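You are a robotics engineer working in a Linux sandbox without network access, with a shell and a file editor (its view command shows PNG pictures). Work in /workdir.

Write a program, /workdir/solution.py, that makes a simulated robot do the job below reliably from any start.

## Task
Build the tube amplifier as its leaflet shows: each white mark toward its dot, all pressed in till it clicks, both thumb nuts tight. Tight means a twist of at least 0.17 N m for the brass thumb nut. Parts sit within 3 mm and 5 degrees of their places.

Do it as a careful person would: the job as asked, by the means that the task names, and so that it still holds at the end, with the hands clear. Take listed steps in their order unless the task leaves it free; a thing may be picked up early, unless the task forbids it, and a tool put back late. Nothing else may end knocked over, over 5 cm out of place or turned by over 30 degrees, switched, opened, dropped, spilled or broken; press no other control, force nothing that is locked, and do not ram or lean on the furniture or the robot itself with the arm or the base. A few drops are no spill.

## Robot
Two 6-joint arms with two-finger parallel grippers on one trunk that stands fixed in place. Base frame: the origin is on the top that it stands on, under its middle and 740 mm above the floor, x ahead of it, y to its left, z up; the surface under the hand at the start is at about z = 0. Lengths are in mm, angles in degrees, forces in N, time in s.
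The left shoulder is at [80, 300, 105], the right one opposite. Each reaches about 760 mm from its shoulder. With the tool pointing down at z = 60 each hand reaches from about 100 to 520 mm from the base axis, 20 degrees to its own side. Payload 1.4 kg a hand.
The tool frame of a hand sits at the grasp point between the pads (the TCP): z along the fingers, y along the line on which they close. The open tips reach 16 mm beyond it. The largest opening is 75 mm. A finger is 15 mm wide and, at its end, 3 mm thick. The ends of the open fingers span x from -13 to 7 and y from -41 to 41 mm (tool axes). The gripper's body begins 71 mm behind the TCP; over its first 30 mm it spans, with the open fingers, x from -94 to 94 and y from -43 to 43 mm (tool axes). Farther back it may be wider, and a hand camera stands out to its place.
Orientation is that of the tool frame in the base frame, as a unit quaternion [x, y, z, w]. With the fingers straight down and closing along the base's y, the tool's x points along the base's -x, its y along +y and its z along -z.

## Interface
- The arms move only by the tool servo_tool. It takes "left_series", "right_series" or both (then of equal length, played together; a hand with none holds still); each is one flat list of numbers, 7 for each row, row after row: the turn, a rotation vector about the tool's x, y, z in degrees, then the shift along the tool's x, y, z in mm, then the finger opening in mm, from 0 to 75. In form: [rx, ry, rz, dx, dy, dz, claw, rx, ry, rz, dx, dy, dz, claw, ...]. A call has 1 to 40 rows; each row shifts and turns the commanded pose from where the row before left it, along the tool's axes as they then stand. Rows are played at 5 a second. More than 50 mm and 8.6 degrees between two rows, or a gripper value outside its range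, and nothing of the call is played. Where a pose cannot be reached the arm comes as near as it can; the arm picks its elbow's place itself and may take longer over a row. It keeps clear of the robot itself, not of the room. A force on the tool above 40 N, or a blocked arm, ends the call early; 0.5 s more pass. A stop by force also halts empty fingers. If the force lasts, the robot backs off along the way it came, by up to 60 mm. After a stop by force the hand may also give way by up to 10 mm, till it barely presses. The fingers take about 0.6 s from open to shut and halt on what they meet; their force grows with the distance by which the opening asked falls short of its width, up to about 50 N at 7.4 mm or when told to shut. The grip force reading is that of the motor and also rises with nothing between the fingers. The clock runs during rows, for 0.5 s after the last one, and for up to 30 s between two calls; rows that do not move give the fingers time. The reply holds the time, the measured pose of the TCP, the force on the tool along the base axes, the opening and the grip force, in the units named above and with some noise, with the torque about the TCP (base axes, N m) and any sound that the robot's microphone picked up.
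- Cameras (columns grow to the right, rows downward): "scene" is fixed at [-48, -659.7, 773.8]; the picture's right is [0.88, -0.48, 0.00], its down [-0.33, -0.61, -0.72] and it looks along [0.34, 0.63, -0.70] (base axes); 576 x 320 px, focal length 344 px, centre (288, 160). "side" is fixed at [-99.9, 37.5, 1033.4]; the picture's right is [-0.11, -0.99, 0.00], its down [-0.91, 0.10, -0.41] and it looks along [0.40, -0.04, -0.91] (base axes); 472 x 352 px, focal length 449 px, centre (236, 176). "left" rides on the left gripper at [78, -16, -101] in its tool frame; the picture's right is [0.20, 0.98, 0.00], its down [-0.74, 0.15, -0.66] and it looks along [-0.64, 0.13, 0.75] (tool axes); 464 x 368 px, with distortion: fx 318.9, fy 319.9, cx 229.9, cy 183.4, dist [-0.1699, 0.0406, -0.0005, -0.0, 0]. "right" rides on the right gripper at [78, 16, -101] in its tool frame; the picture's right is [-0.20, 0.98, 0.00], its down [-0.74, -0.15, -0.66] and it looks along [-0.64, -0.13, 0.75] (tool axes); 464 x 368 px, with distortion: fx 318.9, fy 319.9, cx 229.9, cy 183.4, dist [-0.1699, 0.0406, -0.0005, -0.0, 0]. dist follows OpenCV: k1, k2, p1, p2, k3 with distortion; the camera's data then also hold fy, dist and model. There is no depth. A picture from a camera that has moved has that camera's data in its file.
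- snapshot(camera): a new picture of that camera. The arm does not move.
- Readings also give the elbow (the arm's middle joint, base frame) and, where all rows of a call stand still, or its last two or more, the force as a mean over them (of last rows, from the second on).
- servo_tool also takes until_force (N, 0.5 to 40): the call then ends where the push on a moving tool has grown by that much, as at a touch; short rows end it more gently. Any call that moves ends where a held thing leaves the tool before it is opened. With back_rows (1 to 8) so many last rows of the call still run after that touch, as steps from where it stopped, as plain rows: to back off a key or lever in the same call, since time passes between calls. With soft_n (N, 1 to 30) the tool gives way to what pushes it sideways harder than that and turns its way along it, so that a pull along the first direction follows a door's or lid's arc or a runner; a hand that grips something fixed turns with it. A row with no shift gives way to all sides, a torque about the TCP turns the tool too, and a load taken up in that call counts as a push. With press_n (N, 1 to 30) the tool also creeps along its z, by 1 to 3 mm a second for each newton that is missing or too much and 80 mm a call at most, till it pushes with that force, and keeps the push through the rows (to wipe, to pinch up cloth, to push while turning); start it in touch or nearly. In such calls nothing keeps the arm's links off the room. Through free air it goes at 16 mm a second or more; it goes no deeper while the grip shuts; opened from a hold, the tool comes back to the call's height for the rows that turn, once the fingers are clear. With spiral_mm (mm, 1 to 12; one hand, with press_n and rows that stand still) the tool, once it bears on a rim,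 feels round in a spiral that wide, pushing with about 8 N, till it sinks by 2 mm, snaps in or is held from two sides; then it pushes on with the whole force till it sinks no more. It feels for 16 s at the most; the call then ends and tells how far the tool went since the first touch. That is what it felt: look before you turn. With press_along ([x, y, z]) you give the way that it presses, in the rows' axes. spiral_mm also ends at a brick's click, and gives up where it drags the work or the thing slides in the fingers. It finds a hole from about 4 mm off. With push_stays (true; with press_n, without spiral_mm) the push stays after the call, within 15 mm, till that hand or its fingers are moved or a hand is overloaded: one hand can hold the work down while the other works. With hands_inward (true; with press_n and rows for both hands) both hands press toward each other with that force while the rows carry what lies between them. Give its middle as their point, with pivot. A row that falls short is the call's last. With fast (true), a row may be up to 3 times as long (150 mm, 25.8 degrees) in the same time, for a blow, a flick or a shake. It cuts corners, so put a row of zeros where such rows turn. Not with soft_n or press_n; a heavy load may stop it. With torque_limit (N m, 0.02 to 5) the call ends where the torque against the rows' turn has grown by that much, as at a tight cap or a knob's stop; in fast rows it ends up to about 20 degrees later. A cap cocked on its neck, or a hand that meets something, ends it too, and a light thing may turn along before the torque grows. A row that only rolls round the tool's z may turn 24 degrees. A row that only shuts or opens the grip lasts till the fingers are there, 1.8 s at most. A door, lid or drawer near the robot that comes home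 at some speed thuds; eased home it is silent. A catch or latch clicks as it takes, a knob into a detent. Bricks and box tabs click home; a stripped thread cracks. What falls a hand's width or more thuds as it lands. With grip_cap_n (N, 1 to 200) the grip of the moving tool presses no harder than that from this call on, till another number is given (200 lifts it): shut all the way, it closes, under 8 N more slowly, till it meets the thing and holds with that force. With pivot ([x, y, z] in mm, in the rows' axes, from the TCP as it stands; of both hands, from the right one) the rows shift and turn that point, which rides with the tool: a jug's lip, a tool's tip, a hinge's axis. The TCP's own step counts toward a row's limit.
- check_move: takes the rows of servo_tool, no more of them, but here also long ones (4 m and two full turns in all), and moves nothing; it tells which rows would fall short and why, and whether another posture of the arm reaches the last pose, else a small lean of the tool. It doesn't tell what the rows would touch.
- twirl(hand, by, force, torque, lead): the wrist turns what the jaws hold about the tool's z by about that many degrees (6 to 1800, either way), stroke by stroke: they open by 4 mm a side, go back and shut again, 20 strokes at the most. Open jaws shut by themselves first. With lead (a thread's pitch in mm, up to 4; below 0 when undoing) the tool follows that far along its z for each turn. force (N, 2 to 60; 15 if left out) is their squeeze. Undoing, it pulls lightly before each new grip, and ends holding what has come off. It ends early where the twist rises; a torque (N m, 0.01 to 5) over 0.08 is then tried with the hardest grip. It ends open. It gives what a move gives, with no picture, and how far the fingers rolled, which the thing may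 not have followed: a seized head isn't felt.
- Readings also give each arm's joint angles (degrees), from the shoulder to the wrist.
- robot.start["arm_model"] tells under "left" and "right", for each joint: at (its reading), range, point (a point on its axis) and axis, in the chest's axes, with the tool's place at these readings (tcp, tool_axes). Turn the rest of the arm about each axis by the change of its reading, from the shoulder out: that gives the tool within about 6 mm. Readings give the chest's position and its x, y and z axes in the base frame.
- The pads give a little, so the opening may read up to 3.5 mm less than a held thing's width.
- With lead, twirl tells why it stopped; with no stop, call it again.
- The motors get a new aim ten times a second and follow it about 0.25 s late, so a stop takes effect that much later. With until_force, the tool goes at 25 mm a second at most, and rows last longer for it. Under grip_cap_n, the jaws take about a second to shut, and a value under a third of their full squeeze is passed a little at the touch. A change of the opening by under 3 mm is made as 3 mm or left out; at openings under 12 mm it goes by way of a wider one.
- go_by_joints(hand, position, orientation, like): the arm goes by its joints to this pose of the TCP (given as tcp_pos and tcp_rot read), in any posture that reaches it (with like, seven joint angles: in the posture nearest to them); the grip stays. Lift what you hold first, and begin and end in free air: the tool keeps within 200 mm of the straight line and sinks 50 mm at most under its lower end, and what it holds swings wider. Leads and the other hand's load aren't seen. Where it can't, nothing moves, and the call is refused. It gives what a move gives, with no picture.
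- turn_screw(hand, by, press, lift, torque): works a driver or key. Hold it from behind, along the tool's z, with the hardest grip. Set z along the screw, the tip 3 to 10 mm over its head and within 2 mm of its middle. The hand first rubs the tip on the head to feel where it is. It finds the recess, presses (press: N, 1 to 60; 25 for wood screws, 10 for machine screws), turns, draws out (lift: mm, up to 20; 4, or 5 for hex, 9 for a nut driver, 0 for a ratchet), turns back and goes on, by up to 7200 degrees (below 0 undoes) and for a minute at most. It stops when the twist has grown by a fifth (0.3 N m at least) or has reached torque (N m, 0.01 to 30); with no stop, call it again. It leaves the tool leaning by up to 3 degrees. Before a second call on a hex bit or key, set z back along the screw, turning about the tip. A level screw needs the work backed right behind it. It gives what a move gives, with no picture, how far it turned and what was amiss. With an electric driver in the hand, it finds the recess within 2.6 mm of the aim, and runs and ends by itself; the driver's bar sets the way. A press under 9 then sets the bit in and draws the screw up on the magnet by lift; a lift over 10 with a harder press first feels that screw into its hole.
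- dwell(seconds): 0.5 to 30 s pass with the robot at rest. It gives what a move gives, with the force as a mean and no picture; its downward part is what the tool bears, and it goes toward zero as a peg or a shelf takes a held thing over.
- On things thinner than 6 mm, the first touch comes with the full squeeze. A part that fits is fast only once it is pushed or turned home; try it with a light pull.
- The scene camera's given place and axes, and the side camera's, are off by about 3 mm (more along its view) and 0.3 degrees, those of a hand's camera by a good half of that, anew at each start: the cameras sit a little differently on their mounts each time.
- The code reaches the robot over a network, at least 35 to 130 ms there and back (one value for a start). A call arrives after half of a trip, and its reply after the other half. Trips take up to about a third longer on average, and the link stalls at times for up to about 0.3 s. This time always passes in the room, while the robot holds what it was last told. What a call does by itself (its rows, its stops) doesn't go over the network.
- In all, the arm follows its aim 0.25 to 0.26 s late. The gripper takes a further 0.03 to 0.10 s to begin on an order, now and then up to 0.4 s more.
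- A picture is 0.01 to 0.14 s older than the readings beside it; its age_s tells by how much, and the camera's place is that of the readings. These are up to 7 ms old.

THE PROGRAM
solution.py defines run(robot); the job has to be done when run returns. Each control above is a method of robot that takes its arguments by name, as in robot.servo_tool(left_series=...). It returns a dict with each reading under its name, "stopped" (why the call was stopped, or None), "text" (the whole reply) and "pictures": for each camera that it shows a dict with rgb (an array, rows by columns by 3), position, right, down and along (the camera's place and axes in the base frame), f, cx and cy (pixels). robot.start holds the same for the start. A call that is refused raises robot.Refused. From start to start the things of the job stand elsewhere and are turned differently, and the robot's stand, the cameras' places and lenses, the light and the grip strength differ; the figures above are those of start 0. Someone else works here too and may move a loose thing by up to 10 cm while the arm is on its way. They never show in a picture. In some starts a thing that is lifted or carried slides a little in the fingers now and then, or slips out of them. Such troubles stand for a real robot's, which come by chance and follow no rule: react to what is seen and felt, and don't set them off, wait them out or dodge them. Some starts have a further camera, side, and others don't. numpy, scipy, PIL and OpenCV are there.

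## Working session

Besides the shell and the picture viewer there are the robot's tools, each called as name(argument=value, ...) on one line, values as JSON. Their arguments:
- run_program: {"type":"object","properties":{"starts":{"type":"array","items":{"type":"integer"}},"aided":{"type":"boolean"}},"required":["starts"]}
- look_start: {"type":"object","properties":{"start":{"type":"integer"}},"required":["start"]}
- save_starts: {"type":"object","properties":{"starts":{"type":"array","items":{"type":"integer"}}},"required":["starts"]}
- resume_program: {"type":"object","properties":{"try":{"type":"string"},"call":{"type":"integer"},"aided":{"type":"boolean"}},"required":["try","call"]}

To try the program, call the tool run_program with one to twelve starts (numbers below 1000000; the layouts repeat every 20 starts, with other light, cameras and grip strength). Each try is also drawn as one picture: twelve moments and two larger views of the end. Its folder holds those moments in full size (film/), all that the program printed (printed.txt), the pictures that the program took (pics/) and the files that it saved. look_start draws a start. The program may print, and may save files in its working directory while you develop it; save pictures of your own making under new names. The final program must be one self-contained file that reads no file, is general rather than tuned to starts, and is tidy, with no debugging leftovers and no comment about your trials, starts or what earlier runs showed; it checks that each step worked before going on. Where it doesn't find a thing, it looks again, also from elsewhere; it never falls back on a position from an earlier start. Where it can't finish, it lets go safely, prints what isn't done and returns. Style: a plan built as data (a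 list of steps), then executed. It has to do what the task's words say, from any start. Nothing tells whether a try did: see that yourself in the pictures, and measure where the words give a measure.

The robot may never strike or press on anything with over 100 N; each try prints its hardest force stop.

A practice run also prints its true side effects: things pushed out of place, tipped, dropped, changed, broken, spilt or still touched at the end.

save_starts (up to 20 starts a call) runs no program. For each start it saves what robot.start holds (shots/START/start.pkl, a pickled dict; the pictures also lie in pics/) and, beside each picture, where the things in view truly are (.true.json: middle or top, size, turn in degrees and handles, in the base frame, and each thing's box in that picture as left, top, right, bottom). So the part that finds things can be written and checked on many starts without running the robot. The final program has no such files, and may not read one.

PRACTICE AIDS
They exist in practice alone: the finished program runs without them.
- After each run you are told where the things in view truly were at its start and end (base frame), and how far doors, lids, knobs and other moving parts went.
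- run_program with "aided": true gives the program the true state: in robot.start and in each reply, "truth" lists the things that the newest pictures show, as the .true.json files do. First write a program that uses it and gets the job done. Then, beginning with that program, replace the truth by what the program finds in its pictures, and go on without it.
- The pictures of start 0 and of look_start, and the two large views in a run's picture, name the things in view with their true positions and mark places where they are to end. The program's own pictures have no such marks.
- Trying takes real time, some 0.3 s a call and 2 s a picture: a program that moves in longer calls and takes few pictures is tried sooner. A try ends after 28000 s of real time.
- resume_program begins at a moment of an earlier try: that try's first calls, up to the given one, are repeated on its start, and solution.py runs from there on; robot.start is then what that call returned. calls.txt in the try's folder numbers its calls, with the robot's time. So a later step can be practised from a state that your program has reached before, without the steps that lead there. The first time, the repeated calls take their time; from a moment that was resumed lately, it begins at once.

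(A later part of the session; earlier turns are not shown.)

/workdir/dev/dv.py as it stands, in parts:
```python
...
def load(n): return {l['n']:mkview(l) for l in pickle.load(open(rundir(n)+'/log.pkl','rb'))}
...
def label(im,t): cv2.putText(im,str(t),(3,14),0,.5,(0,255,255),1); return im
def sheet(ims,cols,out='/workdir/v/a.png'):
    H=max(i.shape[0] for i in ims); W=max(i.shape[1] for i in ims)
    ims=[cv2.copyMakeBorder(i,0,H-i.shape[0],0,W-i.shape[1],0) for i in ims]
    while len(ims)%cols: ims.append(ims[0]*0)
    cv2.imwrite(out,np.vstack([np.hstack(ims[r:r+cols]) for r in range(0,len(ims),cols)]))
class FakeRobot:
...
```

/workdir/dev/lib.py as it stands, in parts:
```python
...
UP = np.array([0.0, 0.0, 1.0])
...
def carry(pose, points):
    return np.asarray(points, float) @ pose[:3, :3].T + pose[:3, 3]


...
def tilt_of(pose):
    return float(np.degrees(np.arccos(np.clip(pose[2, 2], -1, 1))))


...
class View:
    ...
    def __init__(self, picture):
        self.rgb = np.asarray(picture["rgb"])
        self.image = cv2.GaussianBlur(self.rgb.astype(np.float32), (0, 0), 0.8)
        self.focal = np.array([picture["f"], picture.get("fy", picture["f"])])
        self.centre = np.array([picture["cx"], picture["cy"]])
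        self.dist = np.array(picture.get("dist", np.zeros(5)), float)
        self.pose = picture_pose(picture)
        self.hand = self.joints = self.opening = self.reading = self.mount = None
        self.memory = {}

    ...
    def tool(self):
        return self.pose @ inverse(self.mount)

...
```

run_program(starts=[6000,6001,6002,6003,6004,6005,6006], aided=true)

```text
start 6000: the program ran to its end; ended at 640 s after 335 calls; force stops 0; side effects: none; picture: runs/044_start6000/film.png
truly, at the start (base frame, mm): amplifier chassis middle [355.0, -30.0, 97.0], turned -90.0 degrees; guard bar middle [203.0, -30.0, 24.0], turned -90.0 degrees; output transformer middle [420.0, 348.0, 47.0], turned -73.0 degrees; can capacitor middle [420.0, 273.0, 49.0], turned -87.0 degrees; red-based power tube middle [420.0, 198.0, 58.0], turned -101.0 degrees; control knob middle [265.0, 348.0, 20.0], turned -115.0 degrees; output transformer middle [420.0, -333.0, 47.0], turned -68.0 degrees; can capacitor middle [420.0, -408.0, 49.0], turned -82.0 degrees; red-based power tube middle [420.0, -258.0, 58.0], turned -96.0 degrees; control knob middle [265.0, -408.0, 20.0], turned -110.0 degrees; black-based rectifier tube middle [345.0, -258.0, 64.0], turned -63.0 degrees; small tube middle [345.0, 198.0, 37.0], turned -77.0 degrees; tube shield middle [265.0, 273.0, 36.0], turned -91.0 degrees; small tube middle [345.0, 273.0, 37.0], turned -105.0 degrees; tube shield middle [265.0, -333.0, 36.0], turned -119.0 degrees; small tube middle [345.0, -333.0, 37.0], turned -72.0 degrees
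truly, at the end (base frame, mm): amplifier chassis middle [355.0, -30.0, 97.0], turned -90.0 degrees; guard bar middle [203.0, -30.0, 24.0], turned -90.0 degrees; output transformer middle [417.0, 85.0, 96.0], turned -89.0 degrees; can capacitor middle [146.0, 167.0, 17.0], turned 10.0 degrees; red-based power tube middle [420.0, 198.0, 58.0], turned -101.0 degrees; control knob middle [265.0, 348.0, 20.0], turned -115.0 degrees; output transformer middle [417.0, -145.0, 96.0], turned -90.0 degrees; can capacitor middle [417.0, -70.0, 98.0], turned -89.0 degrees; red-based power tube middle [420.0, -258.0, 58.0], turned -96.0 degrees; control knob middle [265.0, -408.0, 20.0], turned -110.0 degrees; black-based rectifier tube middle [345.0, -258.0, 64.0], turned -63.0 degrees; small tube middle [345.0, 198.0, 37.0], turned -77.0 degrees; tube shield middle [265.0, 273.0, 36.0], turned -91.0 degrees; small tube middle [345.0, 273.0, 37.0], turned -105.0 degrees; tube shield middle [265.0, -333.0, 36.0], turned -119.0 degrees; small tube middle [345.0, -333.0, 37.0], turned -72.0 degrees
fit the left capacitor: FORCED capacitor
fit the left capacitor: the capacitor is not where it was
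fit the left capacitor: there is no way to hold a part
fit the left capacitor: there is no way to hold a part
fit the left capacitor: there is no way to hold a part
fit the left capacitor: there is no way to hold a part
fit the left capacitor: there is no way to hold a part
fit the left capacitor: there is no way to hold a part
not done: fit the left capacitor
not done: fit the left power tube
not done: fit the rectifier tube
not done: fit the right power tube
not done: fit the right small tube
not done: fit the left small tube
not done: fit the middle small tube
not done: fit the left shield
not done: fit the middle shield
not done: fit the right shield
not done: fit the right knob
not done: fit the left knob
not done: fit the guard bar
not done: fit the right thumb nut
not done: fit the left thumb nut

start 6001: the program ran to its end; ended at 525 s after 307 calls; force stops 1, the hardest at 46 N; side effects: none; picture: runs/044_start6001/film.png
truly, at the start (base frame, mm): amplifier chassis middle [355.0, -30.0, 97.0], turned -90.0 degrees; guard bar middle [203.0, -30.0, 24.0], turned -90.0 degrees; output transformer middle [420.0, 348.0, 47.0], turned -73.0 degrees; can capacitor middle [420.0, 273.0, 49.0], turned -87.0 degrees; red-based power tube middle [420.0, 198.0, 58.0], turned -101.0 degrees; control knob middle [265.0, 348.0, 20.0], turned -115.0 degrees; output transformer middle [420.0, -333.0, 47.0], turned -68.0 degrees; can capacitor middle [420.0, -408.0, 49.0], turned -82.0 degrees; red-based power tube middle [420.0, -258.0, 58.0], turned -96.0 degrees; control knob middle [265.0, -408.0, 20.0], turned -110.0 degrees; black-based rectifier tube middle [345.0, -258.0, 64.0], turned -63.0 degrees; small tube middle [345.0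, 198.0, 37.0], turned -77.0 degrees; tube shield middle [265.0, 273.0, 36.0], turned -91.0 degrees; small tube middle [345.0, 273.0, 37.0], turned -105.0 degrees; tube shield middle [265.0, -333.0, 36.0], turned -119.0 degrees; small tube middle [345.0, -333.0, 37.0], turned -72.0 degrees
truly, at the end (base frame, mm): amplifier chassis middle [355.0, -30.0, 97.0], turned -90.0 degrees; guard bar middle [203.0, -30.0, 24.0], turned -90.0 degrees; output transformer middle [417.0, 85.0, 96.0], turned -89.0 degrees; can capacitor middle [418.0, 10.0, 99.0], turned -90.0 degrees; red-based power tube middle [73.0, 148.0, 16.0], turned -131.0 degrees; control knob middle [265.0, 348.0, 20.0], turned -115.0 degrees; output transformer middle [417.0, -145.0, 96.0], turned -90.0 degrees; can capacitor middle [417.0, -70.0, 99.0], turned -88.0 degrees; red-based power tube middle [420.0, -258.0, 58.0], turned -96.0 degrees; control knob middle [265.0, -408.0, 20.0], turned -110.0 degrees; black-based rectifier tube middle [345.0, -258.0, 64.0], turned -63.0 degrees; small tube middle [345.0, 198.0, 37.0], turned -77.0 degrees; tube shield middle [265.0, 273.0, 36.0], turned -91.0 degrees; small tube middle [345.0, 273.0, 37.0], turned -105.0 degrees; tube shield middle [265.0, -333.0, 36.0], turned -119.0 degrees; small tube middle [345.0, -333.0, 37.0], turned -72.0 degrees
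fit the left power tube: FORCED power tube
fit the left power tube: the power tube is not where it was
fit the left power tube: the power tube is not where it was
fit the left power tube: stopped in row 1 (left hand): the force on the tool passed its limit at 46 N (the readings are from after the stop) (hand on the robot's body); the commanded pose is now the measured one
fit the left power tube: left hand out of reach, approached as far as the arm can: row 15 (row 15: the arm would meet the robot's body; short by 15.0 mm and 3.0 degrees)
fit the left power tube: left hand out of reach, approached as far as the arm can: row 7 (row 7: the arm would meet the robot's body; short by 11.0 mm and 5.0 degrees)
fit the left power tube: left hand out of reach, approached as far as the arm can: row 6 (row 6: the arm would meet the robot's body; short by 8.0 mm and 3.0 degrees)
fit the left power tube: left hand out of reach, approached as far as the arm can: row 7 (row 7: the arm would meet the robot's body; short by 11.0 mm and 5.0 degrees)
not done: fit the left power tube
not done: fit the rectifier tube
not done: fit the right power tube
not done: fit the right small tube
not done: fit the left small tube
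not done: fit the middle small tube
not done: fit the left shield
not done: fit the middle shield
not done: fit the right shield
not done: fit the right knob
not done: fit the left knob
not done: fit the guard bar
not done: fit the right thumb nut
not done: fit the left thumb nut

start 6002: the program ran to its end; ended at 559 s after 317 calls; force stops 0; side effects: none; picture: runs/044_start6002/film.png
truly, at the start (base frame, mm): amplifier chassis middle [357.0, -28.0, 97.0], turned -91.0 degrees; guard bar middle [205.0, -25.0, 24.0], turned -91.0 degrees; output transformer middle [427.0, 349.0, 47.0], turned -74.0 degrees; can capacitor middle [426.0, 274.0, 49.0], turned -88.0 degrees; red-based power tube middle [425.0, 199.0, 58.0], turned -102.0 degrees; control knob middle [272.0, 352.0, 20.0], turned -116.0 degrees; output transformer middle [417.0, -332.0, 47.0], turned -69.0 degrees; can capacitor middle [416.0, -407.0, 49.0], turned -83.0 degrees; red-based power tube middle [418.0, -257.0, 58.0], turned -97.0 degrees; control knob middle [261.0, -404.0, 20.0], turned -111.0 degrees; black-based rectifier tube middle [343.0, -255.0, 64.0], turned -64.0 degrees; small tube middle [350.0, 201.0, 37.0], turned -78.0 degrees; tube shield middle [271.0, 277.0, 36.0], turned -92.0 degrees; small tube middle [351.0, 276.0, 37.0], turned -106.0 degrees; tube shield middle [262.0, -329.0, 36.0], turned -120.0 degrees; small tube middle [342.0, -330.0, 37.0], turned -73.0 degrees
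truly, at the end (base frame, mm): amplifier chassis middle [357.0, -28.0, 97.0], turned -91.0 degrees; guard bar middle [205.0, -25.0, 24.0], turned -91.0 degrees; output transformer middle [420.0, 86.0, 96.0], turned -90.0 degrees; can capacitor middle [420.0, 11.0, 99.0], turned -91.0 degrees; red-based power tube middle [360.0, 37.0, 107.0], turned -90.0 degrees; control knob middle [272.0, 352.0, 20.0], turned -116.0 degrees; output transformer middle [417.0, -144.0, 96.0], turned -91.0 degrees; can capacitor middle [418.0, -69.0, 98.0], turned -90.0 degrees; red-based power tube middle [418.0, -257.0, 58.0], turned -97.0 degrees; control knob middle [261.0, -404.0, 20.0], turned -111.0 degrees; black-based rectifier tube middle [124.0, -178.0, 16.0], turned 27.0 degrees; small tube middle [350.0, 201.0, 37.0], turned -78.0 degrees; tube shield middle [271.0, 277.0, 36.0], turned -92.0 degrees; small tube middle [351.0, 276.0, 37.0], turned -106.0 degrees; tube shield middle [262.0, -329.0, 36.0], turned -120.0 degrees; small tube middle [342.0, -330.0, 37.0], turned -73.0 degrees
fit the rectifier tube: FORCED rectifier tube
fit the rectifier tube: there is no way to hold a part
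fit the rectifier tube: there is no way to hold a part
fit the rectifier tube: there is no way to hold a part
fit the rectifier tube: there is no way to hold a part
fit the rectifier tube: there is no way to hold a part
fit the rectifier tube: there is no way to hold a part
fit the rectifier tube: there is no way to hold a part
not done: fit the rectifier tube
not done: fit the right power tube
not done: fit the right small tube
not done: fit the left small tube
not done: fit the middle small tube
not done: fit the left shield
not done: fit the middle shield
not done: fit the right shield
not done: fit the right knob
not done: fit the left knob
not done: fit the guard bar
not done: fit the right thumb nut
not done: fit the left thumb nut

start 6003: the program ran to its end; ended at 554 s after 306 calls; force stops 0; side effects: none; picture: runs/044_start6003/film.png
truly, at the start (base frame, mm): amplifier chassis middle [349.0, -38.0, 97.0], turned -89.0 degrees; guard bar middle [197.0, -39.0, 24.0], turned -89.0 degrees; output transformer middle [410.0, 341.0, 47.0], turned -72.0 degrees; can capacitor middle [411.0, 266.0, 49.0], turned -86.0 degrees; red-based power tube middle [412.0, 191.0, 58.0], turned -100.0 degrees; control knob middle [256.0, 339.0, 20.0], turned -114.0 degrees; output transformer middle [417.0, -340.0, 47.0], turned -67.0 degrees; can capacitor middle [418.0, -415.0, 49.0], turned -81.0 degrees; red-based power tube middle [416.0, -265.0, 58.0], turned -95.0 degrees; control knob middle [263.0, -417.0, 20.0], turned -109.0 degrees; black-based rectifier tube middle [341.0, -266.0, 64.0], turned -62.0 degrees; small tube middle [337.0, 190.0, 37.0], turned -76.0 degrees; tube shield middle [256.0, 264.0, 36.0], turned -90.0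 degrees; small tube middle [336.0, 265.0, 37.0], turned -104.0 degrees; tube shield middle [262.0, -342.0, 36.0], turned -118.0 degrees; small tube middle [342.0, -341.0, 37.0], turned -71.0 degrees
truly, at the end (base frame, mm): amplifier chassis middle [349.0, -38.0, 97.0], turned -89.0 degrees; guard bar middle [197.0, -39.0, 24.0], turned -89.0 degrees; output transformer middle [204.0, -394.0, 32.0], turned 149.0 degrees; can capacitor middle [411.0, 266.0, 49.0], turned -86.0 degrees; red-based power tube middle [412.0, 191.0, 58.0], turned -100.0 degrees; control knob middle [256.0, 339.0, 20.0], turned -114.0 degrees; output transformer middle [417.0, -340.0, 47.0], turned -67.0 degrees; can capacitor middle [418.0, -415.0, 49.0], turned -81.0 degrees; red-based power tube middle [416.0, -265.0, 58.0], turned -95.0 degrees; control knob middle [263.0, -417.0, 20.0], turned -109.0 degrees; black-based rectifier tube middle [341.0, -266.0, 64.0], turned -62.0 degrees; small tube middle [337.0, 190.0, 37.0], turned -76.0 degrees; tube shield middle [256.0, 264.0, 36.0], turned -90.0 degrees; small tube middle [336.0, 265.0, 37.0], turned -104.0 degrees; tube shield middle [262.0, -342.0, 36.0], turned -118.0 degrees; small tube middle [342.0, -341.0, 37.0], turned -71.0 degrees
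fit the left transformer: stopped in row 2 (left hand): the arm was blocked; the commanded pose is now the measured one
fit the left transformer: FORCED transformer
fit the left transformer: stopped in row 30 (left hand): the arm was blocked; the commanded pose is now the measured one
fit the left transformer: stopped in row 30 (left hand): the arm was blocked; the commanded pose is now the measured one
fit the left transformer: stopped in row 30 (left hand): the arm was blocked; the commanded pose is now the measured one
fit the left transformer: stopped in row 22 (left hand): the arm was blocked; the commanded pose is now the measured one
fit the left transformer: the right hand finds no free way
fit the left transformer: the right hand finds no free way
not done: fit the left transformer
not done: fit the right transformer
not done: fit the right capacitor
not done: fit the left capacitor
not done: fit the left power tube
not done: fit the rectifier tube
not done: fit the right power tube
not done: fit the right small tube
not done: fit the left small tube
not done: fit the middle small tube
not done: fit the left shield
not done: fit the middle shield
not done: fit the right shield
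not done: fit the right knob
not done: fit the left knob
not done: fit the guard bar
not done: fit the right thumb nut
not done: fit the left thumb nut

start 6004: the program ran to its end; ended at 468 s after 235 calls; force stops 0; side effects: none; picture: runs/044_start6004/film.png
truly, at the start (base frame, mm): amplifier chassis middle [350.0, -27.0, 97.0], turned -89.0 degrees; guard bar middle [198.0, -29.0, 24.0], turned -89.0 degrees; output transformer middle [409.0, 352.0, 47.0], turned -72.0 degrees; can capacitor middle [411.0, 277.0, 49.0], turned -86.0 degrees; red-based power tube middle [412.0, 202.0, 58.0], turned -100.0 degrees; control knob middle [254.0, 350.0, 20.0], turned -114.0 degrees; output transformer middle [420.0, -329.0, 47.0], turned -67.0 degrees; can capacitor middle [421.0, -404.0, 49.0], turned -81.0 degrees; red-based power tube middle [418.0, -254.0, 58.0], turned -95.0 degrees; control knob middle [266.0, -406.0, 20.0], turned -109.0 degrees; black-based rectifier tube middle [343.0, -255.0, 64.0], turned -62.0 degrees; small tube middle [337.0, 201.0, 37.0], turned -76.0 degrees; tube shield middle [256.0, 275.0, 36.0], turned -90.0 degrees; small tube middle [336.0, 276.0, 37.0], turned -104.0 degrees; tube shield middle [265.0, -331.0, 36.0], turned -118.0 degrees; small tube middle [345.0, -330.0, 37.0], turned -71.0 degrees
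truly, at the end (base frame, mm): amplifier chassis middle [350.0, -27.0, 97.0], turned -89.0 degrees; guard bar middle [198.0, -29.0, 24.0], turned -89.0 degrees; output transformer middle [101.0, 157.0, 23.0], turned -160.0 degrees; can capacitor middle [411.0, 277.0, 49.0], turned -86.0 degrees; red-based power tube middle [412.0, 202.0, 58.0], turned -100.0 degrees; control knob middle [254.0, 350.0, 20.0], turned -114.0 degrees; output transformer middle [420.0, -329.0, 47.0], turned -67.0 degrees; can capacitor middle [421.0, -404.0, 49.0], turned -81.0 degrees; red-based power tube middle [418.0, -254.0, 58.0], turned -95.0 degrees; control knob middle [266.0, -406.0, 20.0], turned -109.0 degrees; black-based rectifier tube middle [343.0, -255.0, 64.0], turned -62.0 degrees; small tube middle [337.0, 201.0, 37.0], turned -76.0 degrees; tube shield middle [256.0, 275.0, 36.0], turned -90.0 degrees; small tube middle [336.0, 276.0, 37.0], turned -104.0 degrees; tube shield middle [265.0, -331.0, 36.0], turned -118.0 degrees; small tube middle [345.0, -330.0, 37.0], turned -71.0 degrees
fit the left transformer: FORCED transformer
fit the left transformer: the transformer is not where it was
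fit the left transformer: there is no way to hold a part
fit the left transformer: there is no way to hold a part
fit the left transformer: there is no way to hold a part
fit the left transformer: there is no way to hold a part
fit the left transformer: there is no way to hold a part
fit the left transformer: there is no way to hold a part
not done: fit the left transformer
not done: fit the right transformer
not done: fit the right capacitor
not done: fit the left capacitor
not done: fit the left power tube
not done: fit the rectifier tube
not done: fit the right power tube
not done: fit the right small tube
not done: fit the left small tube
not done: fit the middle small tube
not done: fit the left shield
not done: fit the middle shield
not done: fit the right shield
not done: fit the right knob
not done: fit the left knob
not done: fit the guard bar
not done: fit the right thumb nut
not done: fit the left thumb nut

start 6005: the program ran to its end; ended at 995 s after 711 calls; force stops 0; side effects: none; picture: runs/044_start6005/film.png
truly, at the start (base frame, mm): amplifier chassis middle [359.0, -33.0, 97.0], turned -91.0 degrees; guard bar middle [207.0, -30.0, 24.0], turned -91.0 degrees; output transformer middle [434.0, 343.0, 47.0], turned -74.0 degrees; can capacitor middle [432.0, 268.0, 49.0], turned -88.0 degrees; red-based power tube middle [430.0, 193.0, 58.0], turned -102.0 degrees; control knob middle [279.0, 347.0, 20.0], turned -116.0 degrees; output transformer middle [417.0, -338.0, 47.0], turned -69.0 degrees; can capacitor middle [415.0, -413.0, 49.0], turned -83.0 degrees; red-based power tube middle [418.0, -263.0, 58.0], turned -97.0 degrees; control knob middle [260.0, -409.0, 20.0], turned -111.0 degrees; black-based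 rectifier tube middle [343.0, -261.0, 64.0], turned -64.0 degrees; small tube middle [355.0, 195.0, 37.0], turned -78.0 degrees; tube shield middle [277.0, 272.0, 36.0], turned -92.0 degrees; small tube middle [357.0, 270.0, 37.0], turned -106.0 degrees; tube shield middle [262.0, -334.0, 36.0], turned -120.0 degrees; small tube middle [342.0, -336.0, 37.0], turned -73.0 degrees
truly, at the end (base frame, mm): amplifier chassis middle [359.0, -33.0, 97.0], turned -91.0 degrees; guard bar middle [207.0, -30.0, 24.0], turned -91.0 degrees; output transformer middle [424.0, 80.0, 96.0], turned -91.0 degrees; can capacitor middle [432.0, 268.0, 49.0], turned -88.0 degrees; red-based power tube middle [430.0, 193.0, 58.0], turned -102.0 degrees; control knob middle [279.0, 347.0, 20.0], turned -116.0 degrees; output transformer middle [418.0, -150.0, 96.0], turned -92.0 degrees; can capacitor middle [70.0, -146.0, 18.0], turned -54.0 degrees; red-based power tube middle [418.0, -263.0, 58.0], turned -97.0 degrees; control knob middle [260.0, -409.0, 20.0], turned -111.0 degrees; black-based rectifier tube middle [343.0, -261.0, 64.0], turned -64.0 degrees; small tube middle [355.0, 195.0, 37.0], turned -78.0 degrees; tube shield middle [277.0, 272.0, 36.0], turned -92.0 degrees; small tube middle [357.0, 270.0, 37.0], turned -106.0 degrees; tube shield middle [262.0, -334.0, 36.0], turned -120.0 degrees; small tube middle [342.0, -336.0, 37.0], turned -73.0 degrees
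fit the right capacitor: FORCED capacitor
fit the right capacitor: left hand out of reach, approached as far as the arm can: row 2 (row 2: the arm would meet the robot's body; short by 6.0 mm and 0.0 degrees)
fit the right capacitor: the capacitor can't be set down
fit the right capacitor: left hand out of reach, approached as far as the arm can: row 2 (row 2: the arm would meet the robot's body; short by 6.0 mm and 0.0 degrees)
fit the right capacitor: left hand out of reach, approached as far as the arm can: row 1 (row 1: the arm would meet the robot's body; short by 9.0 mm and 0.0 degrees)
fit the right capacitor: the capacitor can't be set down
fit the right capacitor: left hand out of reach, approached as far as the arm can: row 4 (row 4: the arm would meet the robot's body; short by 5.0 mm and 0.0 degrees)
fit the right capacitor: the capacitor can't be set down
not done: fit the right capacitor
not done: fit the left capacitor
not done: fit the left power tube
not done: fit the rectifier tube
not done: fit the right power tube
not done: fit the right small tube
not done: fit the left small tube
not done: fit the middle small tube
not done: fit the left shield
not done: fit the middle shield
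not done: fit the right shield
not done: fit the right knob
not done: fit the left knob
not done: fit the guard bar
not done: fit the right thumb nut
not done: fit the left thumb nut

start 6006: the program ran to its end; ended at 821 s after 446 calls; force stops 0; side effects: none; picture: runs/044_start6006/film.png
truly, at the start (base frame, mm): amplifier chassis middle [355.0, -30.0, 97.0], turned -90.0 degrees; guard bar middle [203.0, -30.0, 24.0], turned -90.0 degrees; output transformer middle [420.0, 348.0, 47.0], turned -73.0 degrees; can capacitor middle [420.0, 273.0, 49.0], turned -87.0 degrees; red-based power tube middle [420.0, 198.0, 58.0], turned -101.0 degrees; control knob middle [265.0, 348.0, 20.0], turned -115.0 degrees; output transformer middle [420.0, -333.0, 47.0], turned -68.0 degrees; can capacitor middle [420.0, -408.0, 49.0], turned -82.0 degrees; red-based power tube middle [420.0, -258.0, 58.0], turned -96.0 degrees; control knob middle [265.0, -408.0, 20.0], turned -110.0 degrees; black-based rectifier tube middle [345.0, -258.0, 64.0], turned -63.0 degrees; small tube middle [345.0, 198.0, 37.0], turned -77.0 degrees; tube shield middle [265.0, 273.0, 36.0], turned -91.0 degrees; small tube middle [345.0, 273.0, 37.0], turned -105.0 degrees; tube shield middle [265.0, -333.0, 36.0], turned -119.0 degrees; small tube middle [345.0, -333.0, 37.0], turned -72.0 degrees
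truly, at the end (base frame, mm): amplifier chassis middle [355.0, -30.0, 97.0], turned -90.0 degrees; guard bar middle [203.0, -30.0, 24.0], turned -90.0 degrees; output transformer middle [417.0, 85.0, 96.0], turned -89.0 degrees; can capacitor middle [418.0, 10.0, 99.0], turned -91.0 degrees; red-based power tube middle [108.0, 120.0, 16.0], turned -91.0 degrees; control knob middle [265.0, 348.0, 20.0], turned -115.0 degrees; output transformer middle [417.0, -145.0, 96.0], turned -90.0 degrees; can capacitor middle [417.0, -70.0, 98.0], turned -89.0 degrees; red-based power tube middle [420.0, -258.0, 58.0], turned -96.0 degrees; control knob middle [265.0, -408.0, 20.0], turned -110.0 degrees; black-based rectifier tube middle [345.0, -258.0, 64.0], turned -63.0 degrees; small tube middle [345.0, 198.0, 37.0], turned -77.0 degrees; tube shield middle [265.0, 273.0, 36.0], turned -91.0 degrees; small tube middle [345.0, 273.0, 37.0], turned -105.0 degrees; tube shield middle [265.0, -333.0, 36.0], turned -119.0 degrees; small tube middle [345.0, -333.0, 37.0], turned -72.0 degrees
fit the left transformer: FORCED transformer
fit the left transformer: a shield is not where it was
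fit the left power tube: FORCED power tube
fit the left power tube: right hand out of reach, approached as far as the arm can: row 14 (row 14: joint 6 at its end (1 is at the shoulder); short by 15.0 mm and 6.0 degrees)
fit the left power tube: stopped in row 1 (right hand): the held thing left the tool; the commanded pose is now the measured one
fit the left power tube: left hand out of reach, approached as far as the arm can: row 3 (row 3: the arm would meet the robot's body; short by 11.0 mm and 0.0 degrees)
fit the left power tube: the left hand finds no free way
fit the left power tube: the left hand finds no free way
fit the left power tube: the left hand finds no free way
fit the left power tube: the left hand finds no free way
not done: fit the left power tube
not done: fit the rectifier tube
not done: fit the right power tube
not done: fit the right small tube
not done: fit the left small tube
not done: fit the middle small tube
not done: fit the left shield
not done: fit the middle shield
not done: fit the right shield
not done: fit the right knob
not done: fit the left knob
not done: fit the guard bar
not done: fit the right thumb nut
not done: fit the left thumb nut
```

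```bash
cd /workdir/runs; for s in 6000 6001 6002 6003 6004 6005 6006; do echo == $s; awk '/NOTE dropped/{f=1} f' 044_start$s/out.txt | grep -v "== state\|  down\|  press\|  chassis\|  held\|  seen" | sed 's/np.float64//g; s/np.float32//g; s/array//g' | cut -c1-210 | awk '!s[substr($0,index($0," "),45)]++' | head -${N:-14}; done
```

```text
== 6000
[192] NOTE dropped capacitor [106.7 -90.2   0. ]
[192] TROUBLE fit the left capacitor FORCED capacitor
[199]   stock capacitor [([125.0, -64.0, 21.0], 86, (0.71)), ([161.0, -98.0, 22.0], 89, -0.35)]
[199] NOTE gathered capacitor [  93.8 -105.2   97.5] 0 [105.8 -89.   19. ]
[205] NOTE fallen capacitor [(([124.6, -64.1,  21.1]), 53, 86, (0.71)), (([126. , -64.1,  20.3]), 52, 87, (1.53)), (([125.6, -64.8,  20. ]), -129, 87, (1.28))]
[205] capacitor left 3.4 yaw -128 0 lean -77 [106.8 -88.9  18.5]
[212]   at [-2.5 -0.9  2.4 -2.3  1.8 -0.9] [-0.2 -0.5  1.  -0.3  0.1  0.2]
[232] NOTE stood [106.7 119.8  17.5] 90 [('can capa', [115.0, 122.0, 18.0], 90)]
[238] NOTE fallen capacitor [(([106.7, 119.8,  17.5]), 180, 90, (0.71)), (([106. , 122.1,  21.1]), 179, 88, (1.47)), (([107.1, 122. ,  21.3]), -1, 86, (0.83))]
[238] capacitor right 11.0 yaw 179 90 lean 58 [137.3 121.8  19.9]
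[247]   at [1.7 1.7 1.5 0.  3.1 1.1] [ 0.2  0.3 -0.3  0.2  0.3 -0. ]
[269] NOTE stood [106.7 119.8  44.8] 0 []
[276] capacitor left 88.6 yaw -90 90 lean 10 [106.7 119.8  13.5]
[278] TROUBLE fit the left capacitor the capacitor is not where it was
== 6001
[225] NOTE dropped power tube [106.6 119.5   0. ]
[225] TROUBLE fit the left power tube FORCED power tube
[231]   stock power tube [([69.0, 152.0, 16.0], 90, (0.62))]
[231] NOTE gathered power tube [127.1 101.8  97.7] 0 [ 99.8 127.1  15.5]
[237] NOTE fallen power tube [(([ 68.8, 152.3,  15.8]), 141, 90, (0.62)), (([ 69.3, 151.9,  17.2]), 140, 90, (1.23)), (([ 68.8, 152.3,  15.8]), -39, 90, 0.0)]
[237] power tube left 3.6 yaw -40 0 lean -80 [100.2 126.5  17.3]
[241] TROUBLE fit the left power tube the power tube is not where it was
[249]   stock power tube [([69.0, 151.0, 17.0], 93, (0.6))]
[249] NOTE gathered power tube [100.1 124.9  18.7] 0 [100.1 125.8  19. ]
[255] NOTE fallen power tube [(([ 69.3, 151.2,  17.1]), 140, 93, (0.6)), (([ 69. , 151.9,  17.2]), 141, 91, (1.21)), (([ 69.3, 151.2,  17.1]), -40, 87, 0.0)]
[255] power tube left 5.6 yaw -39 0 lean -65 [ 99.9 126.5  17.9]
[262] TROUBLE fit the left power tube stopped in row 1 (left hand): the force on the tool passed its limit at 46 N (the readings are from after the stop) (hand on the robot's body); the commanded pose is now th
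[270]   stock power tube [([69.0, 151.0, 18.0], 92, (0.62))]
[270] NOTE gathered power tube [ 99.9 123.5  19.4] 0 [ 99.5 125.2  19.2]
== 6002
[254] NOTE dropped rectifier tube [ 106.3 -144.4    0. ]
[254] TROUBLE fit the rectifier tube FORCED rectifier tube
[260]   stock rectifier tube [([128.0, -184.0, 15.0], 90, (0.39))]
[260] NOTE gathered rectifier tube [  93.9 -117.8  100.4] 0 [ 107.  -143.6   14.7]
[266] NOTE fallen rectifier tube [(([ 128.1, -184.5,   14.5]), -63, 90, (0.39)), (([ 126.5, -184.8,   17.2]), -63, 91, (1.25)), (([ 128.1, -184.5,   14.5]), 117, 90, 0.0)]
[266] TROUBLE fit the rectifier tube there is no way to hold a part
[274] NOTE fallen rectifier tube [(([ 126.5, -184.8,   17.2]), -63, 91, (0.39)), (([ 127.3, -184.8,   16.7]), -63, 89, (1.25)), (([ 126.5, -184.8,   17.2]), 117, 89, 0.0)]
[282] NOTE fallen rectifier tube [(([ 127.3, -184.8,   16.7]), -63, 89, (0.39)), (([ 126.5, -185.2,   17.8]), -64, 89, (1.21)), (([ 127.3, -184.8,   16.7]), 117, 91, 0.0)]
[290] NOTE fallen rectifier tube [(([ 126.5, -185.2,   17.8]), -64, 89, (0.39)), (([ 127.2, -185. ,   16.3]), -63, 90, (1.32)), (([ 126.5, -185.2,   17.8]), 116, 91, 0.0)]
[298] NOTE fallen rectifier tube [(([ 127.2, -185. ,   16.3]), -63, 90, (0.39)), (([ 126.9, -185.1,   17.4]), -64, 89, (1.17)), (([ 127.2, -185. ,   16.3]), 117, 90, 0.0)]
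[306] NOTE fallen rectifier tube [(([ 126.9, -185.1,   17.4]), -64, 89, (0.39)), (([ 126.6, -184.9,   17.7]), -64, 89, (1.16)), (([ 126.9, -185.1,   17.4]), 116, 91, 0.0)]
[314] NOTE fallen rectifier tube [(([ 126.6, -184.9,   17.7]), -64, 89, (0.39)), (([ 127. , -184.6,   16.1]), -63, 90, (1.23)), (([ 126.6, -184.9,   17.7]), 116, 91, 0.0)]
[317] real 860 cpu 135
== 6003
[118] NOTE dropped transformer [100.5  80.2   0. ]
[118] TROUBLE fit the left transformer FORCED transformer
[123] TROUBLE fit the left transformer stopped in row 30 (left hand): the arm was blocked; the commanded pose is now the measured one
[139]   stock transformer [([130.0, 55.0, 30.0], 79, (0.75))]
[139] NOTE gathered transformer [92.1 78.8 92.5] 0 [107.2  71.7  24.8]
[145] NOTE fallen transformer [(([130.5,  54.6,  30.4]), -36, 79, (0.75)), (([129.3,  56.5,  27.5]), -36, 76, (1.73)), (([129.1,  56.6,  27.7]), 144, 104, (1.13))]
[145] transformer left 14.6 yaw -36 -90 lean 62 [106.2  73.3  20.4]
[151]   at [-2.2  1.1  2.3  1.2  1.6 -0.4] [ 0.4  0.4  0.6 -0.1 -0.4  0. ]
[203] NOTE fallen transformer [(([127.2,  57.3,  28.8]), -36, 78, (0.75)), (([129. ,  54.5,  28.2]), -37, 83, (1.63)), (([129. ,  54.6,  28.2]), 143, 97, (1.14))]
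[203] transformer right 5.6 yaw 143 60 lean -77 [105.6  71.9  24.8]
[212]   at [-4.9  1.4  1.8  0.6  0.8  0.5] [-0.3 -0.4 -1.5 -0.3 -0.1 -0.3]
[217]   SLID [-0.8 -0.8  1.9  0.1  3.2 -0.1]
[217]   SLID [-0.  -0.   0.5 -0.1  1.1  0. ]
[234] NOTE stood [ 203.1 -399.3   31.9] 90 [('output t', [206.0, -394.0, 32.0], 90)]
== 6004
[90] NOTE dropped transformer [ 104.  -120.8    0. ]
[90] TROUBLE fit the left transformer FORCED transformer
[97]   stock transformer [([124.0, -86.0, 25.0], 91, (0.6))]
[97] NOTE gathered transformer [  96.8 -158.   114.7] 0 [ 114.2 -113.1   25.4]
[103] NOTE fallen transformer [(([124.5, -85.6,  24.9]), 70, 91, (0.6)), (([125.4, -85.4,  23.7]), 71, 88, (1.5)), (([125.4, -85.5,  23.7]), -109, 92, (1.05))]
[103] transformer right 2.5 yaw 71 -90 lean 106 [ 115.6 -113.1   22.6]
[108]   at [ 0.4  0.5  2.  -1.6  0.6 -0.9] [ 0.8 -0.4  0.3  0.  -0.   0. ]
[130] NOTE stood [ 208.  -389.3   31.9] 90 [('output t', [208.0, -383.0, 32.0], 90)]
[136] NOTE fallen transformer [(([ 208. , -389.3,   31.9]), -90, 90, (0.6)), (([ 208.4, -390.7,   33.2]), -90, 90, (1.38)), (([ 208.3, -390.7,   33.3]), 90, 90, (1.04))]
[136] transformer right 9.1 yaw -90 90 lean 60 [ 208.3 -361.4   33.4]
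[143]   at [-1.9 -0.9 -0.2 -1.2  0.  -0.7] [-0.6  0.9 -0.4  0.4  0.1 -0. ]
[146]   SLID [ -3.6   0.    5.6   0.  -11.6  -0.2]
[146]   SLID [ 2.   0.1 -0.3 -0.1  5.7  0. ]
[149] NOTE astray right [-0.  16.  19.8  5.2 -0.8  0.9] [ 0.9  0.  -3.4]
== 6005
[164] NOTE dropped capacitor [ 108.9 -118.     0. ]
[164] TROUBLE fit the right capacitor FORCED capacitor
[170]   stock capacitor [([82.0, -138.0, 18.0], 89, (0.71)), ([165.0, -97.0, 22.0], 91, (-0.28))]
[170] NOTE gathered capacitor [ 126.9 -104.2   98.4] 0 [ 107.2 -120.2   17.1]
[176] NOTE fallen capacitor [(([  81.8, -138.4,   17.8]), -144, 89, (0.71)), (([  81.4, -138.9,   19.5]), -143, 89, (1.51)), (([  82. , -138.5,   20.2]), 37, 90, (0.88))]
[176] capacitor left 4.9 yaw -143 -180 lean 99 [ 106.6 -120.3   19. ]
[182] TROUBLE fit the right capacitor left hand out of reach, approached as far as the arm can: row 2 (row 2: the arm would meet the robot's body; short by 6.0 mm and 0.0 degrees)
[193] NOTE fallen capacitor [(([  80.8, -137. ,   21.4]), -144, 93, (0.71)), (([  81.3, -138.7,   19.4]), -144, 89, (1.47)), (([  81.3, -138.6,   21.6]), 37, 89, (0.88))]
[193] capacitor left 6.4 yaw -144 -180 lean 123 [ 106.5 -120.2   18.9]
[202]   at [-4.  -0.8  0.5 -2.6  3.5 -0.1] [-0.7 -0.  -1.1  0.  -0.1 -0.1]
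[205]   SLID [ 2.1 -0.9 -5.7 -0.   2.7  0. ]
[316] TROUBLE fit the right capacitor the capacitor can't be set down
[342] NOTE fallen capacitor [(([  77.4, -139.4,   22.3]), -144, 85, (0.71)), (([  75.5, -143.7,   19.2]), -144, 89, (1.5)), (([  76.1, -142.9,   20.4]), 37, 90, (0.91))]
[342] capacitor left 11.2 yaw -144 -180 lean 111 [ 100.7 -125.2   18.6]
== 6006
[90] NOTE dropped transformer [107.7  91.    0. ]
[90] TROUBLE fit the left transformer FORCED transformer
[96]   stock transformer [([123.0, 130.0, 23.0], 91, (1.03))]
[96] NOTE gathered transformer [99.4 77.4 91.6] 0 [109.1 104.2  23.6]
[102] NOTE fallen transformer [(([122.9, 130.1,  23.2]), 62, 91, (1.03)), (([122.4, 131.6,  22.6]), 62, 90, (1.76)), (([122.4, 131.6,  22.6]), -118, 90, (1.3))]
[102] transformer left 18.8 yaw -118 60 lean -64 [108.6 105.7  22.8]
[108]   at [-1.  -2.2  1.4  0.1 -0.1  0.3] [-0.4  0.   0.3 -0.3  0.1 -0.1]
[130] NOTE stood [208.3 210.5  31.9] 90 [('output t', [211.0, 213.0, 32.0], 90)]
[136] NOTE fallen transformer [(([208.3, 210.5,  31.9]), -120, 90, (1.03)), (([208.7, 208. ,  31.5]), -120, 90, (1.58)), (([208.7, 208. ,  31.5]), 60, 90, (1.22))]
[136] transformer left 8.1 yaw -120 0 lean 64 [223.4 233.4  31.5]
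[142]   at [-1.8 -1.2 -1.3 -2.8  1.6  0.1] [-0.3  0.1  0.   0.  -0.1  0.1]
[163] NOTE stood [208.2 180.5  51.9] 0 [('output t', [203.0, 180.0, 45.0], 0)]
[165] transformer left 85.7 yaw -90 90 lean 14 [207.1 180.6  21.4]
[167] TROUBLE fit the left transformer a shield is not where it was
```

```bash
cd /workdir/runs; ../p <<'E'
r=FakeRobot(0); print(r.start['arm_model']['left']['range'], r.start['arm_model']['left']['point'])
E
sed -n '/^\[247\]/,/^\[276\]/p' 044_start6000/out.txt | cut -c1-170; awk '$1>=250 && $1<=269' 044_start6000/io.txt | cut -c1-170;  echo; awk '$1>=119 && $1<=124' 044_start6003/io.txt | cut -c1-250;  sed -n '/^\[151\]/,/^\[203\]/p' 044_start6003/out.txt | grep -v down| cut -c1-170; sed -n '/^\[149\]/,$p' 044_start6004/out.txt | grep -v "down\|fallen\|state"| cut -c1-170 | head -12
```

```text
[[-148.0, 173.0], [-88.0, 118.0], [0.0, 0.0], [2.0, 175.0], [-88.0, 88.0], [2.0, 178.0], [-118.0, 118.0]] [[60.0, 300.0, -40.9], [80.0, 299.8, 0.0], [80.0, 299.8, 0.0], [195.1, 299.0, 237.6], [446.7, 297.2, 256.6], [483.6, 297.0, 181.2], [442.9, 297.0, 147.3]]
[247]   at [1.7 1.7 1.5 0.  3.1 1.1] [ 0.2  0.3 -0.3  0.2  0.3 -0. ]
[250]   held 250 0.95 [ 0.4 -0.1  1.5  0.   0.4  0. ]
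[250] == state picked
[253]   held 253 0.92 [ 0.9  0.3 -0.5  0.   0.5 -0.2]
[258]   down 19.7 [-0.9  0.4 20.5 -0.2  0.2  0.1] [-0.7 -1.  -1.3]
[259]   down 17.2 [ 0.   2.2 19.9  0.  -0.2  0.1] [0.3 0.4 1.8]
[260]   down 14.7 [ 1.3  1.4 18.1  0.1 -0.1 -0. ] [-0.4 -0.9 -0.7]
[261]   down 12.2 [ 0.2 -0.1 15.   0.1 -0.2  0.1] [0.4 0.2 1.2]
[262]   down 9.7 [-0.5 -0.4 12.4  0.1 -0.1  0.1] [0.8 0.6 0.1]
[263]   down 7.2 [ 0.3  0.3  9.8  0.2 -0.1  0.1] [-0.1 -0.3  1.4]
[264]   down 4.7 [ 1.2 -0.   8.5  0.1 -0.  -0.1] [-2.3 -4.  -0.9]
[265]   down 2.2 [ 0.6  2.2  8.3  0.5 -0.1 -0. ] [ 0.1 -0.6  1.9]
[269] NOTE stood [106.7 119.8  44.8] 0 []
[276] capacitor left 88.6 yaw -90 90 lean 10 [106.7 119.8  13.5]
250 snapshot right
251 472.8 servo right 40 {} [124.1, 98.1, 73.5] F [-0.4, -0.9, 0.0] M [-0.11, 0.0, -0.07] g 33.5 50.0
252 473.6 servo right 1 {} [123.2, 98.3, 73.3] F [0.0, 0.8, -0.2] M [-0.02, -0.03, -0.03] g 33.5 49.6
253 snapshot right
254 475.0 servo right 3 {} [123.7, 100.5, 62.2] F [0.7, 0.5, 0.0] M [-0.06, 0.01, 0.0] g 33.5 50.0
255 475.8 servo right 1 {} [123.2, 103.1, 63.9] F [0.1, -1.1, 0.7] M [0.0, 0.0, -0.01] g 33.5 50.4
256 476.6 servo right 1 {} [122.5, 102.9, 62.5] F [0.4, -2.2, -2.6] M [0.1, 0.0, 0.06] g 33.5 49.9
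257 477.4 servo right 1 {} [122.3, 103.6, 62.7] F [0.1, -1.4, -1.0] M [-0.02, -0.05, 0.05] g 33.5 49.7
258 478.4 servo right 2 {} [122.4, 104.9, 61.0] F [-0.7, -1.0, -1.3] M [-0.03, 0.02, 0.01] g 33.5 50.5
259 479.4 servo right 2 {} [123.0, 106.6, 60.3] F [0.3, 0.4, 1.8] M [-0.13, 0.11, 0.02] g 33.5 49.8
260 480.4 servo right 2 {} [124.3, 105.8, 58.4] F [-0.4, -0.9, -0.7] M [-0.04, -0.02, 0.0] g 33.5 50.0
261 481.4 servo right 2 {} [123.1, 104.3, 55.3] F [0.4, 0.2, 1.2] M [-0.09, -0.01, -0.02] g 33.5 50.2
262 482.5 servo right 2 {} [122.4, 104.0, 52.7] F [0.8, 0.6, 0.1] M [-0.03, 0.03, 0.03] g 33.5 49.8
263 483.5 servo right 2 {} [123.3, 104.6, 50.1] F [-0.1, -0.3, 1.4] M [-0.09, 0.04, 0.03] g 33.5 49.9
264 484.5 servo right 2 {} [124.1, 104.4, 48.8] F [-2.3, -4.0, -0.9] M [0.08, -0.11, -0.03] g 33.5 49.8
265 485.5 servo right 2 {} [123.5, 106.3, 48.5] F [0.1, -0.6, 1.9] M [-0.1, -0.06, 0.0] g 33.5 49.9
266 486.3 servo right 1 {} [123.7, 106.0, 49.0] F [-0.5, -1.3, -2.2] M [0.09, 0.0, 0.0] g 33.5 50.0
267 487.7 servo right 3 {} [123.7, 106.0, 49.0] F [-0.8, 0.1, 0.0] M [-0.02, -0.03, -0.03] g 47.6 0.0
268 489.5 servo right 6 {} [124.7, 104.8, 90.5] F [-1.3, -3.4, -2.3] M [0.08, 0.01, -0.04] g 47.6 0.1
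269 snapshot right

119 snapshot scene
120 snapshot left
121 246.6 servo left 6 {} [33.2, 38.2, 162.6] F [0.8, -1.3, 1.3] M [-0.01, 0.01, -0.03] g 74.9 0.1 stops so far: 1
122 snapshot left
123 254.7 servo left 30 {} [-59.6, 108.8, 141.5] F [1.0, 0.4, -0.5] M [0.0, 0.02, 0.0] g 74.9 0.1 stops so far: 2 stopped in row 30 (left hand): the arm was blocked; the commanded pose is now the measured one
124 snapshot scene
[151]   at [-2.2  1.1  2.3  1.2  1.6 -0.4] [ 0.4  0.4  0.6 -0.1 -0.4  0. ]
[154]   held 154 0.96 [ 0.3 -0.2 -0.5 -0.4  1.  -0.4]
[154] == state picked
[155] TROUBLE fit the left transformer stopped in row 22 (left hand): the arm was blocked; the commanded pose is now the measured one
[155] == state trouble
[159]   held 159 0.96 [ 0.  -0.1 -0.4 -0.4  0.9 -0.2]
[197] == state fit the left transformer
[203] NOTE fallen transformer [(array([127.2,  57.3,  28.8]), -36, 78, np.float64(0.75)), (array([129. ,  54.5,  28.2]), -37, 83, np.float64(1.63)), (array([129. ,  54.6,
[149] NOTE astray right [-0.  16.  19.8  5.2 -0.8  0.9] [ 0.9  0.  -3.4]
[151]   held 151 0.87 [ 1.5 -1.   0.8  0.4 -0.   0.2]
[167] NOTE stood [100.5 119.1  42.9] 0 []
[168] NOTE astray right [-4.  -7.8 15.  -5.2  0.7 -0.7] [-1.9  2.  -1.9]
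[175] transformer left 88.5 yaw -89 91 lean 10 [100.5 119.1  13.5]
[177] TROUBLE fit the left transformer the transformer is not where it was
[185]   stock transformer [([101.0, 163.0, 23.0], 90, np.float64(0.65))]
[185] NOTE gathered transformer [100.5 119.1  13.5] 0 [110.9 135.3  23. ]
[191] TROUBLE fit the left transformer there is no way to hold a part
[199] TROUBLE fit the left transformer there is no way to hold a part
[207] TROUBLE fit the left transformer there is no way to hold a part
[215] TROUBLE fit the left transformer there is no way to hold a part
```

```bash
cd /workdir; ./p <<'E'
ims=[]
for st,ns,key in((6000,(250,253,269),'capacitor'),(6004,(146,151,168),'transformer'),(6006,(145,148,163),'transformer')):
    L=load((44,st))
    for n in ns:
        n=min(L,key=lambda m:abs(m-n)); v=L[n]; h=v.notes['hold']; P=None if h is None else v.tool@h
        c=v.tool[:3,3]; ts=[t for t in v.truth if key in t['name'] and np.linalg.norm(np.array(t['centre'])-c)<90]
        print(st,n,None if P is None else (carry(P,UP*24).round(1),P[:3,2].round(3),round(tilt_of(P),1)),[{k:t[k] for k in t if k in('centre','tilt','size','yaw')} for t in ts])
        ims.append(label(big(v,1),n))
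sheet(ims,3)
E
```

```text
6000 250 (array([115.7, 123. ,  49.5]), array([-1.  , -0.01,  0.09]), 84.9) [{'centre': [115.0, 122.0, 43.0], 'size': [35.0, 35.0, 76.0], 'yaw': -90.0, 'tilt': 90}]
6000 253 (array([107.2, 115.4,  64.3]), array([0.01, 0.03, 1.  ]), 1.7) [{'centre': [108.0, 113.0, 61.0], 'size': [35.0, 35.0, 76.0], 'yaw': 170.0, 'tilt': 7}]
6000 269 None []
6004 146 (array([ 208.2, -395.9,   54.8]), array([-0.01, -1.  ,  0.06]), 86.6) [{'centre': [208.0, -393.0, 53.0], 'size': [46.0, 46.0, 72.0], 'yaw': 0.0, 'tilt': 87}]
6004 151 (array([ 99.9, 115.6,  63.2]), array([-0.  ,  0.02,  1.  ]), 1.3) [{'centre': [101.0, 112.0, 56.0], 'size': [46.0, 46.0, 72.0], 'yaw': 180.0, 'tilt': 6}]
6004 167 None []
6006 145 (array([205.8, 206.6,  57.1]), array([-0.49, -0.87,  0.09]), 84.8) [{'centre': [207.0, 208.0, 57.0], 'size': [46.0, 46.0, 72.0], 'yaw': -29.0, 'tilt': 88}]
6006 147 (array([200.4, 184. ,  71.5]), array([ 0.05, -0.02,  1.  ]), 3.1) [{'centre': [196.0, 183.0, 67.0], 'size': [46.0, 46.0, 72.0], 'yaw': 91.0, 'tilt': 5}]
6006 163 None [{'centre': [203.0, 180.0, 45.0], 'size': [46.0, 46.0, 72.0], 'yaw': 90.0, 'tilt': 0}]
```

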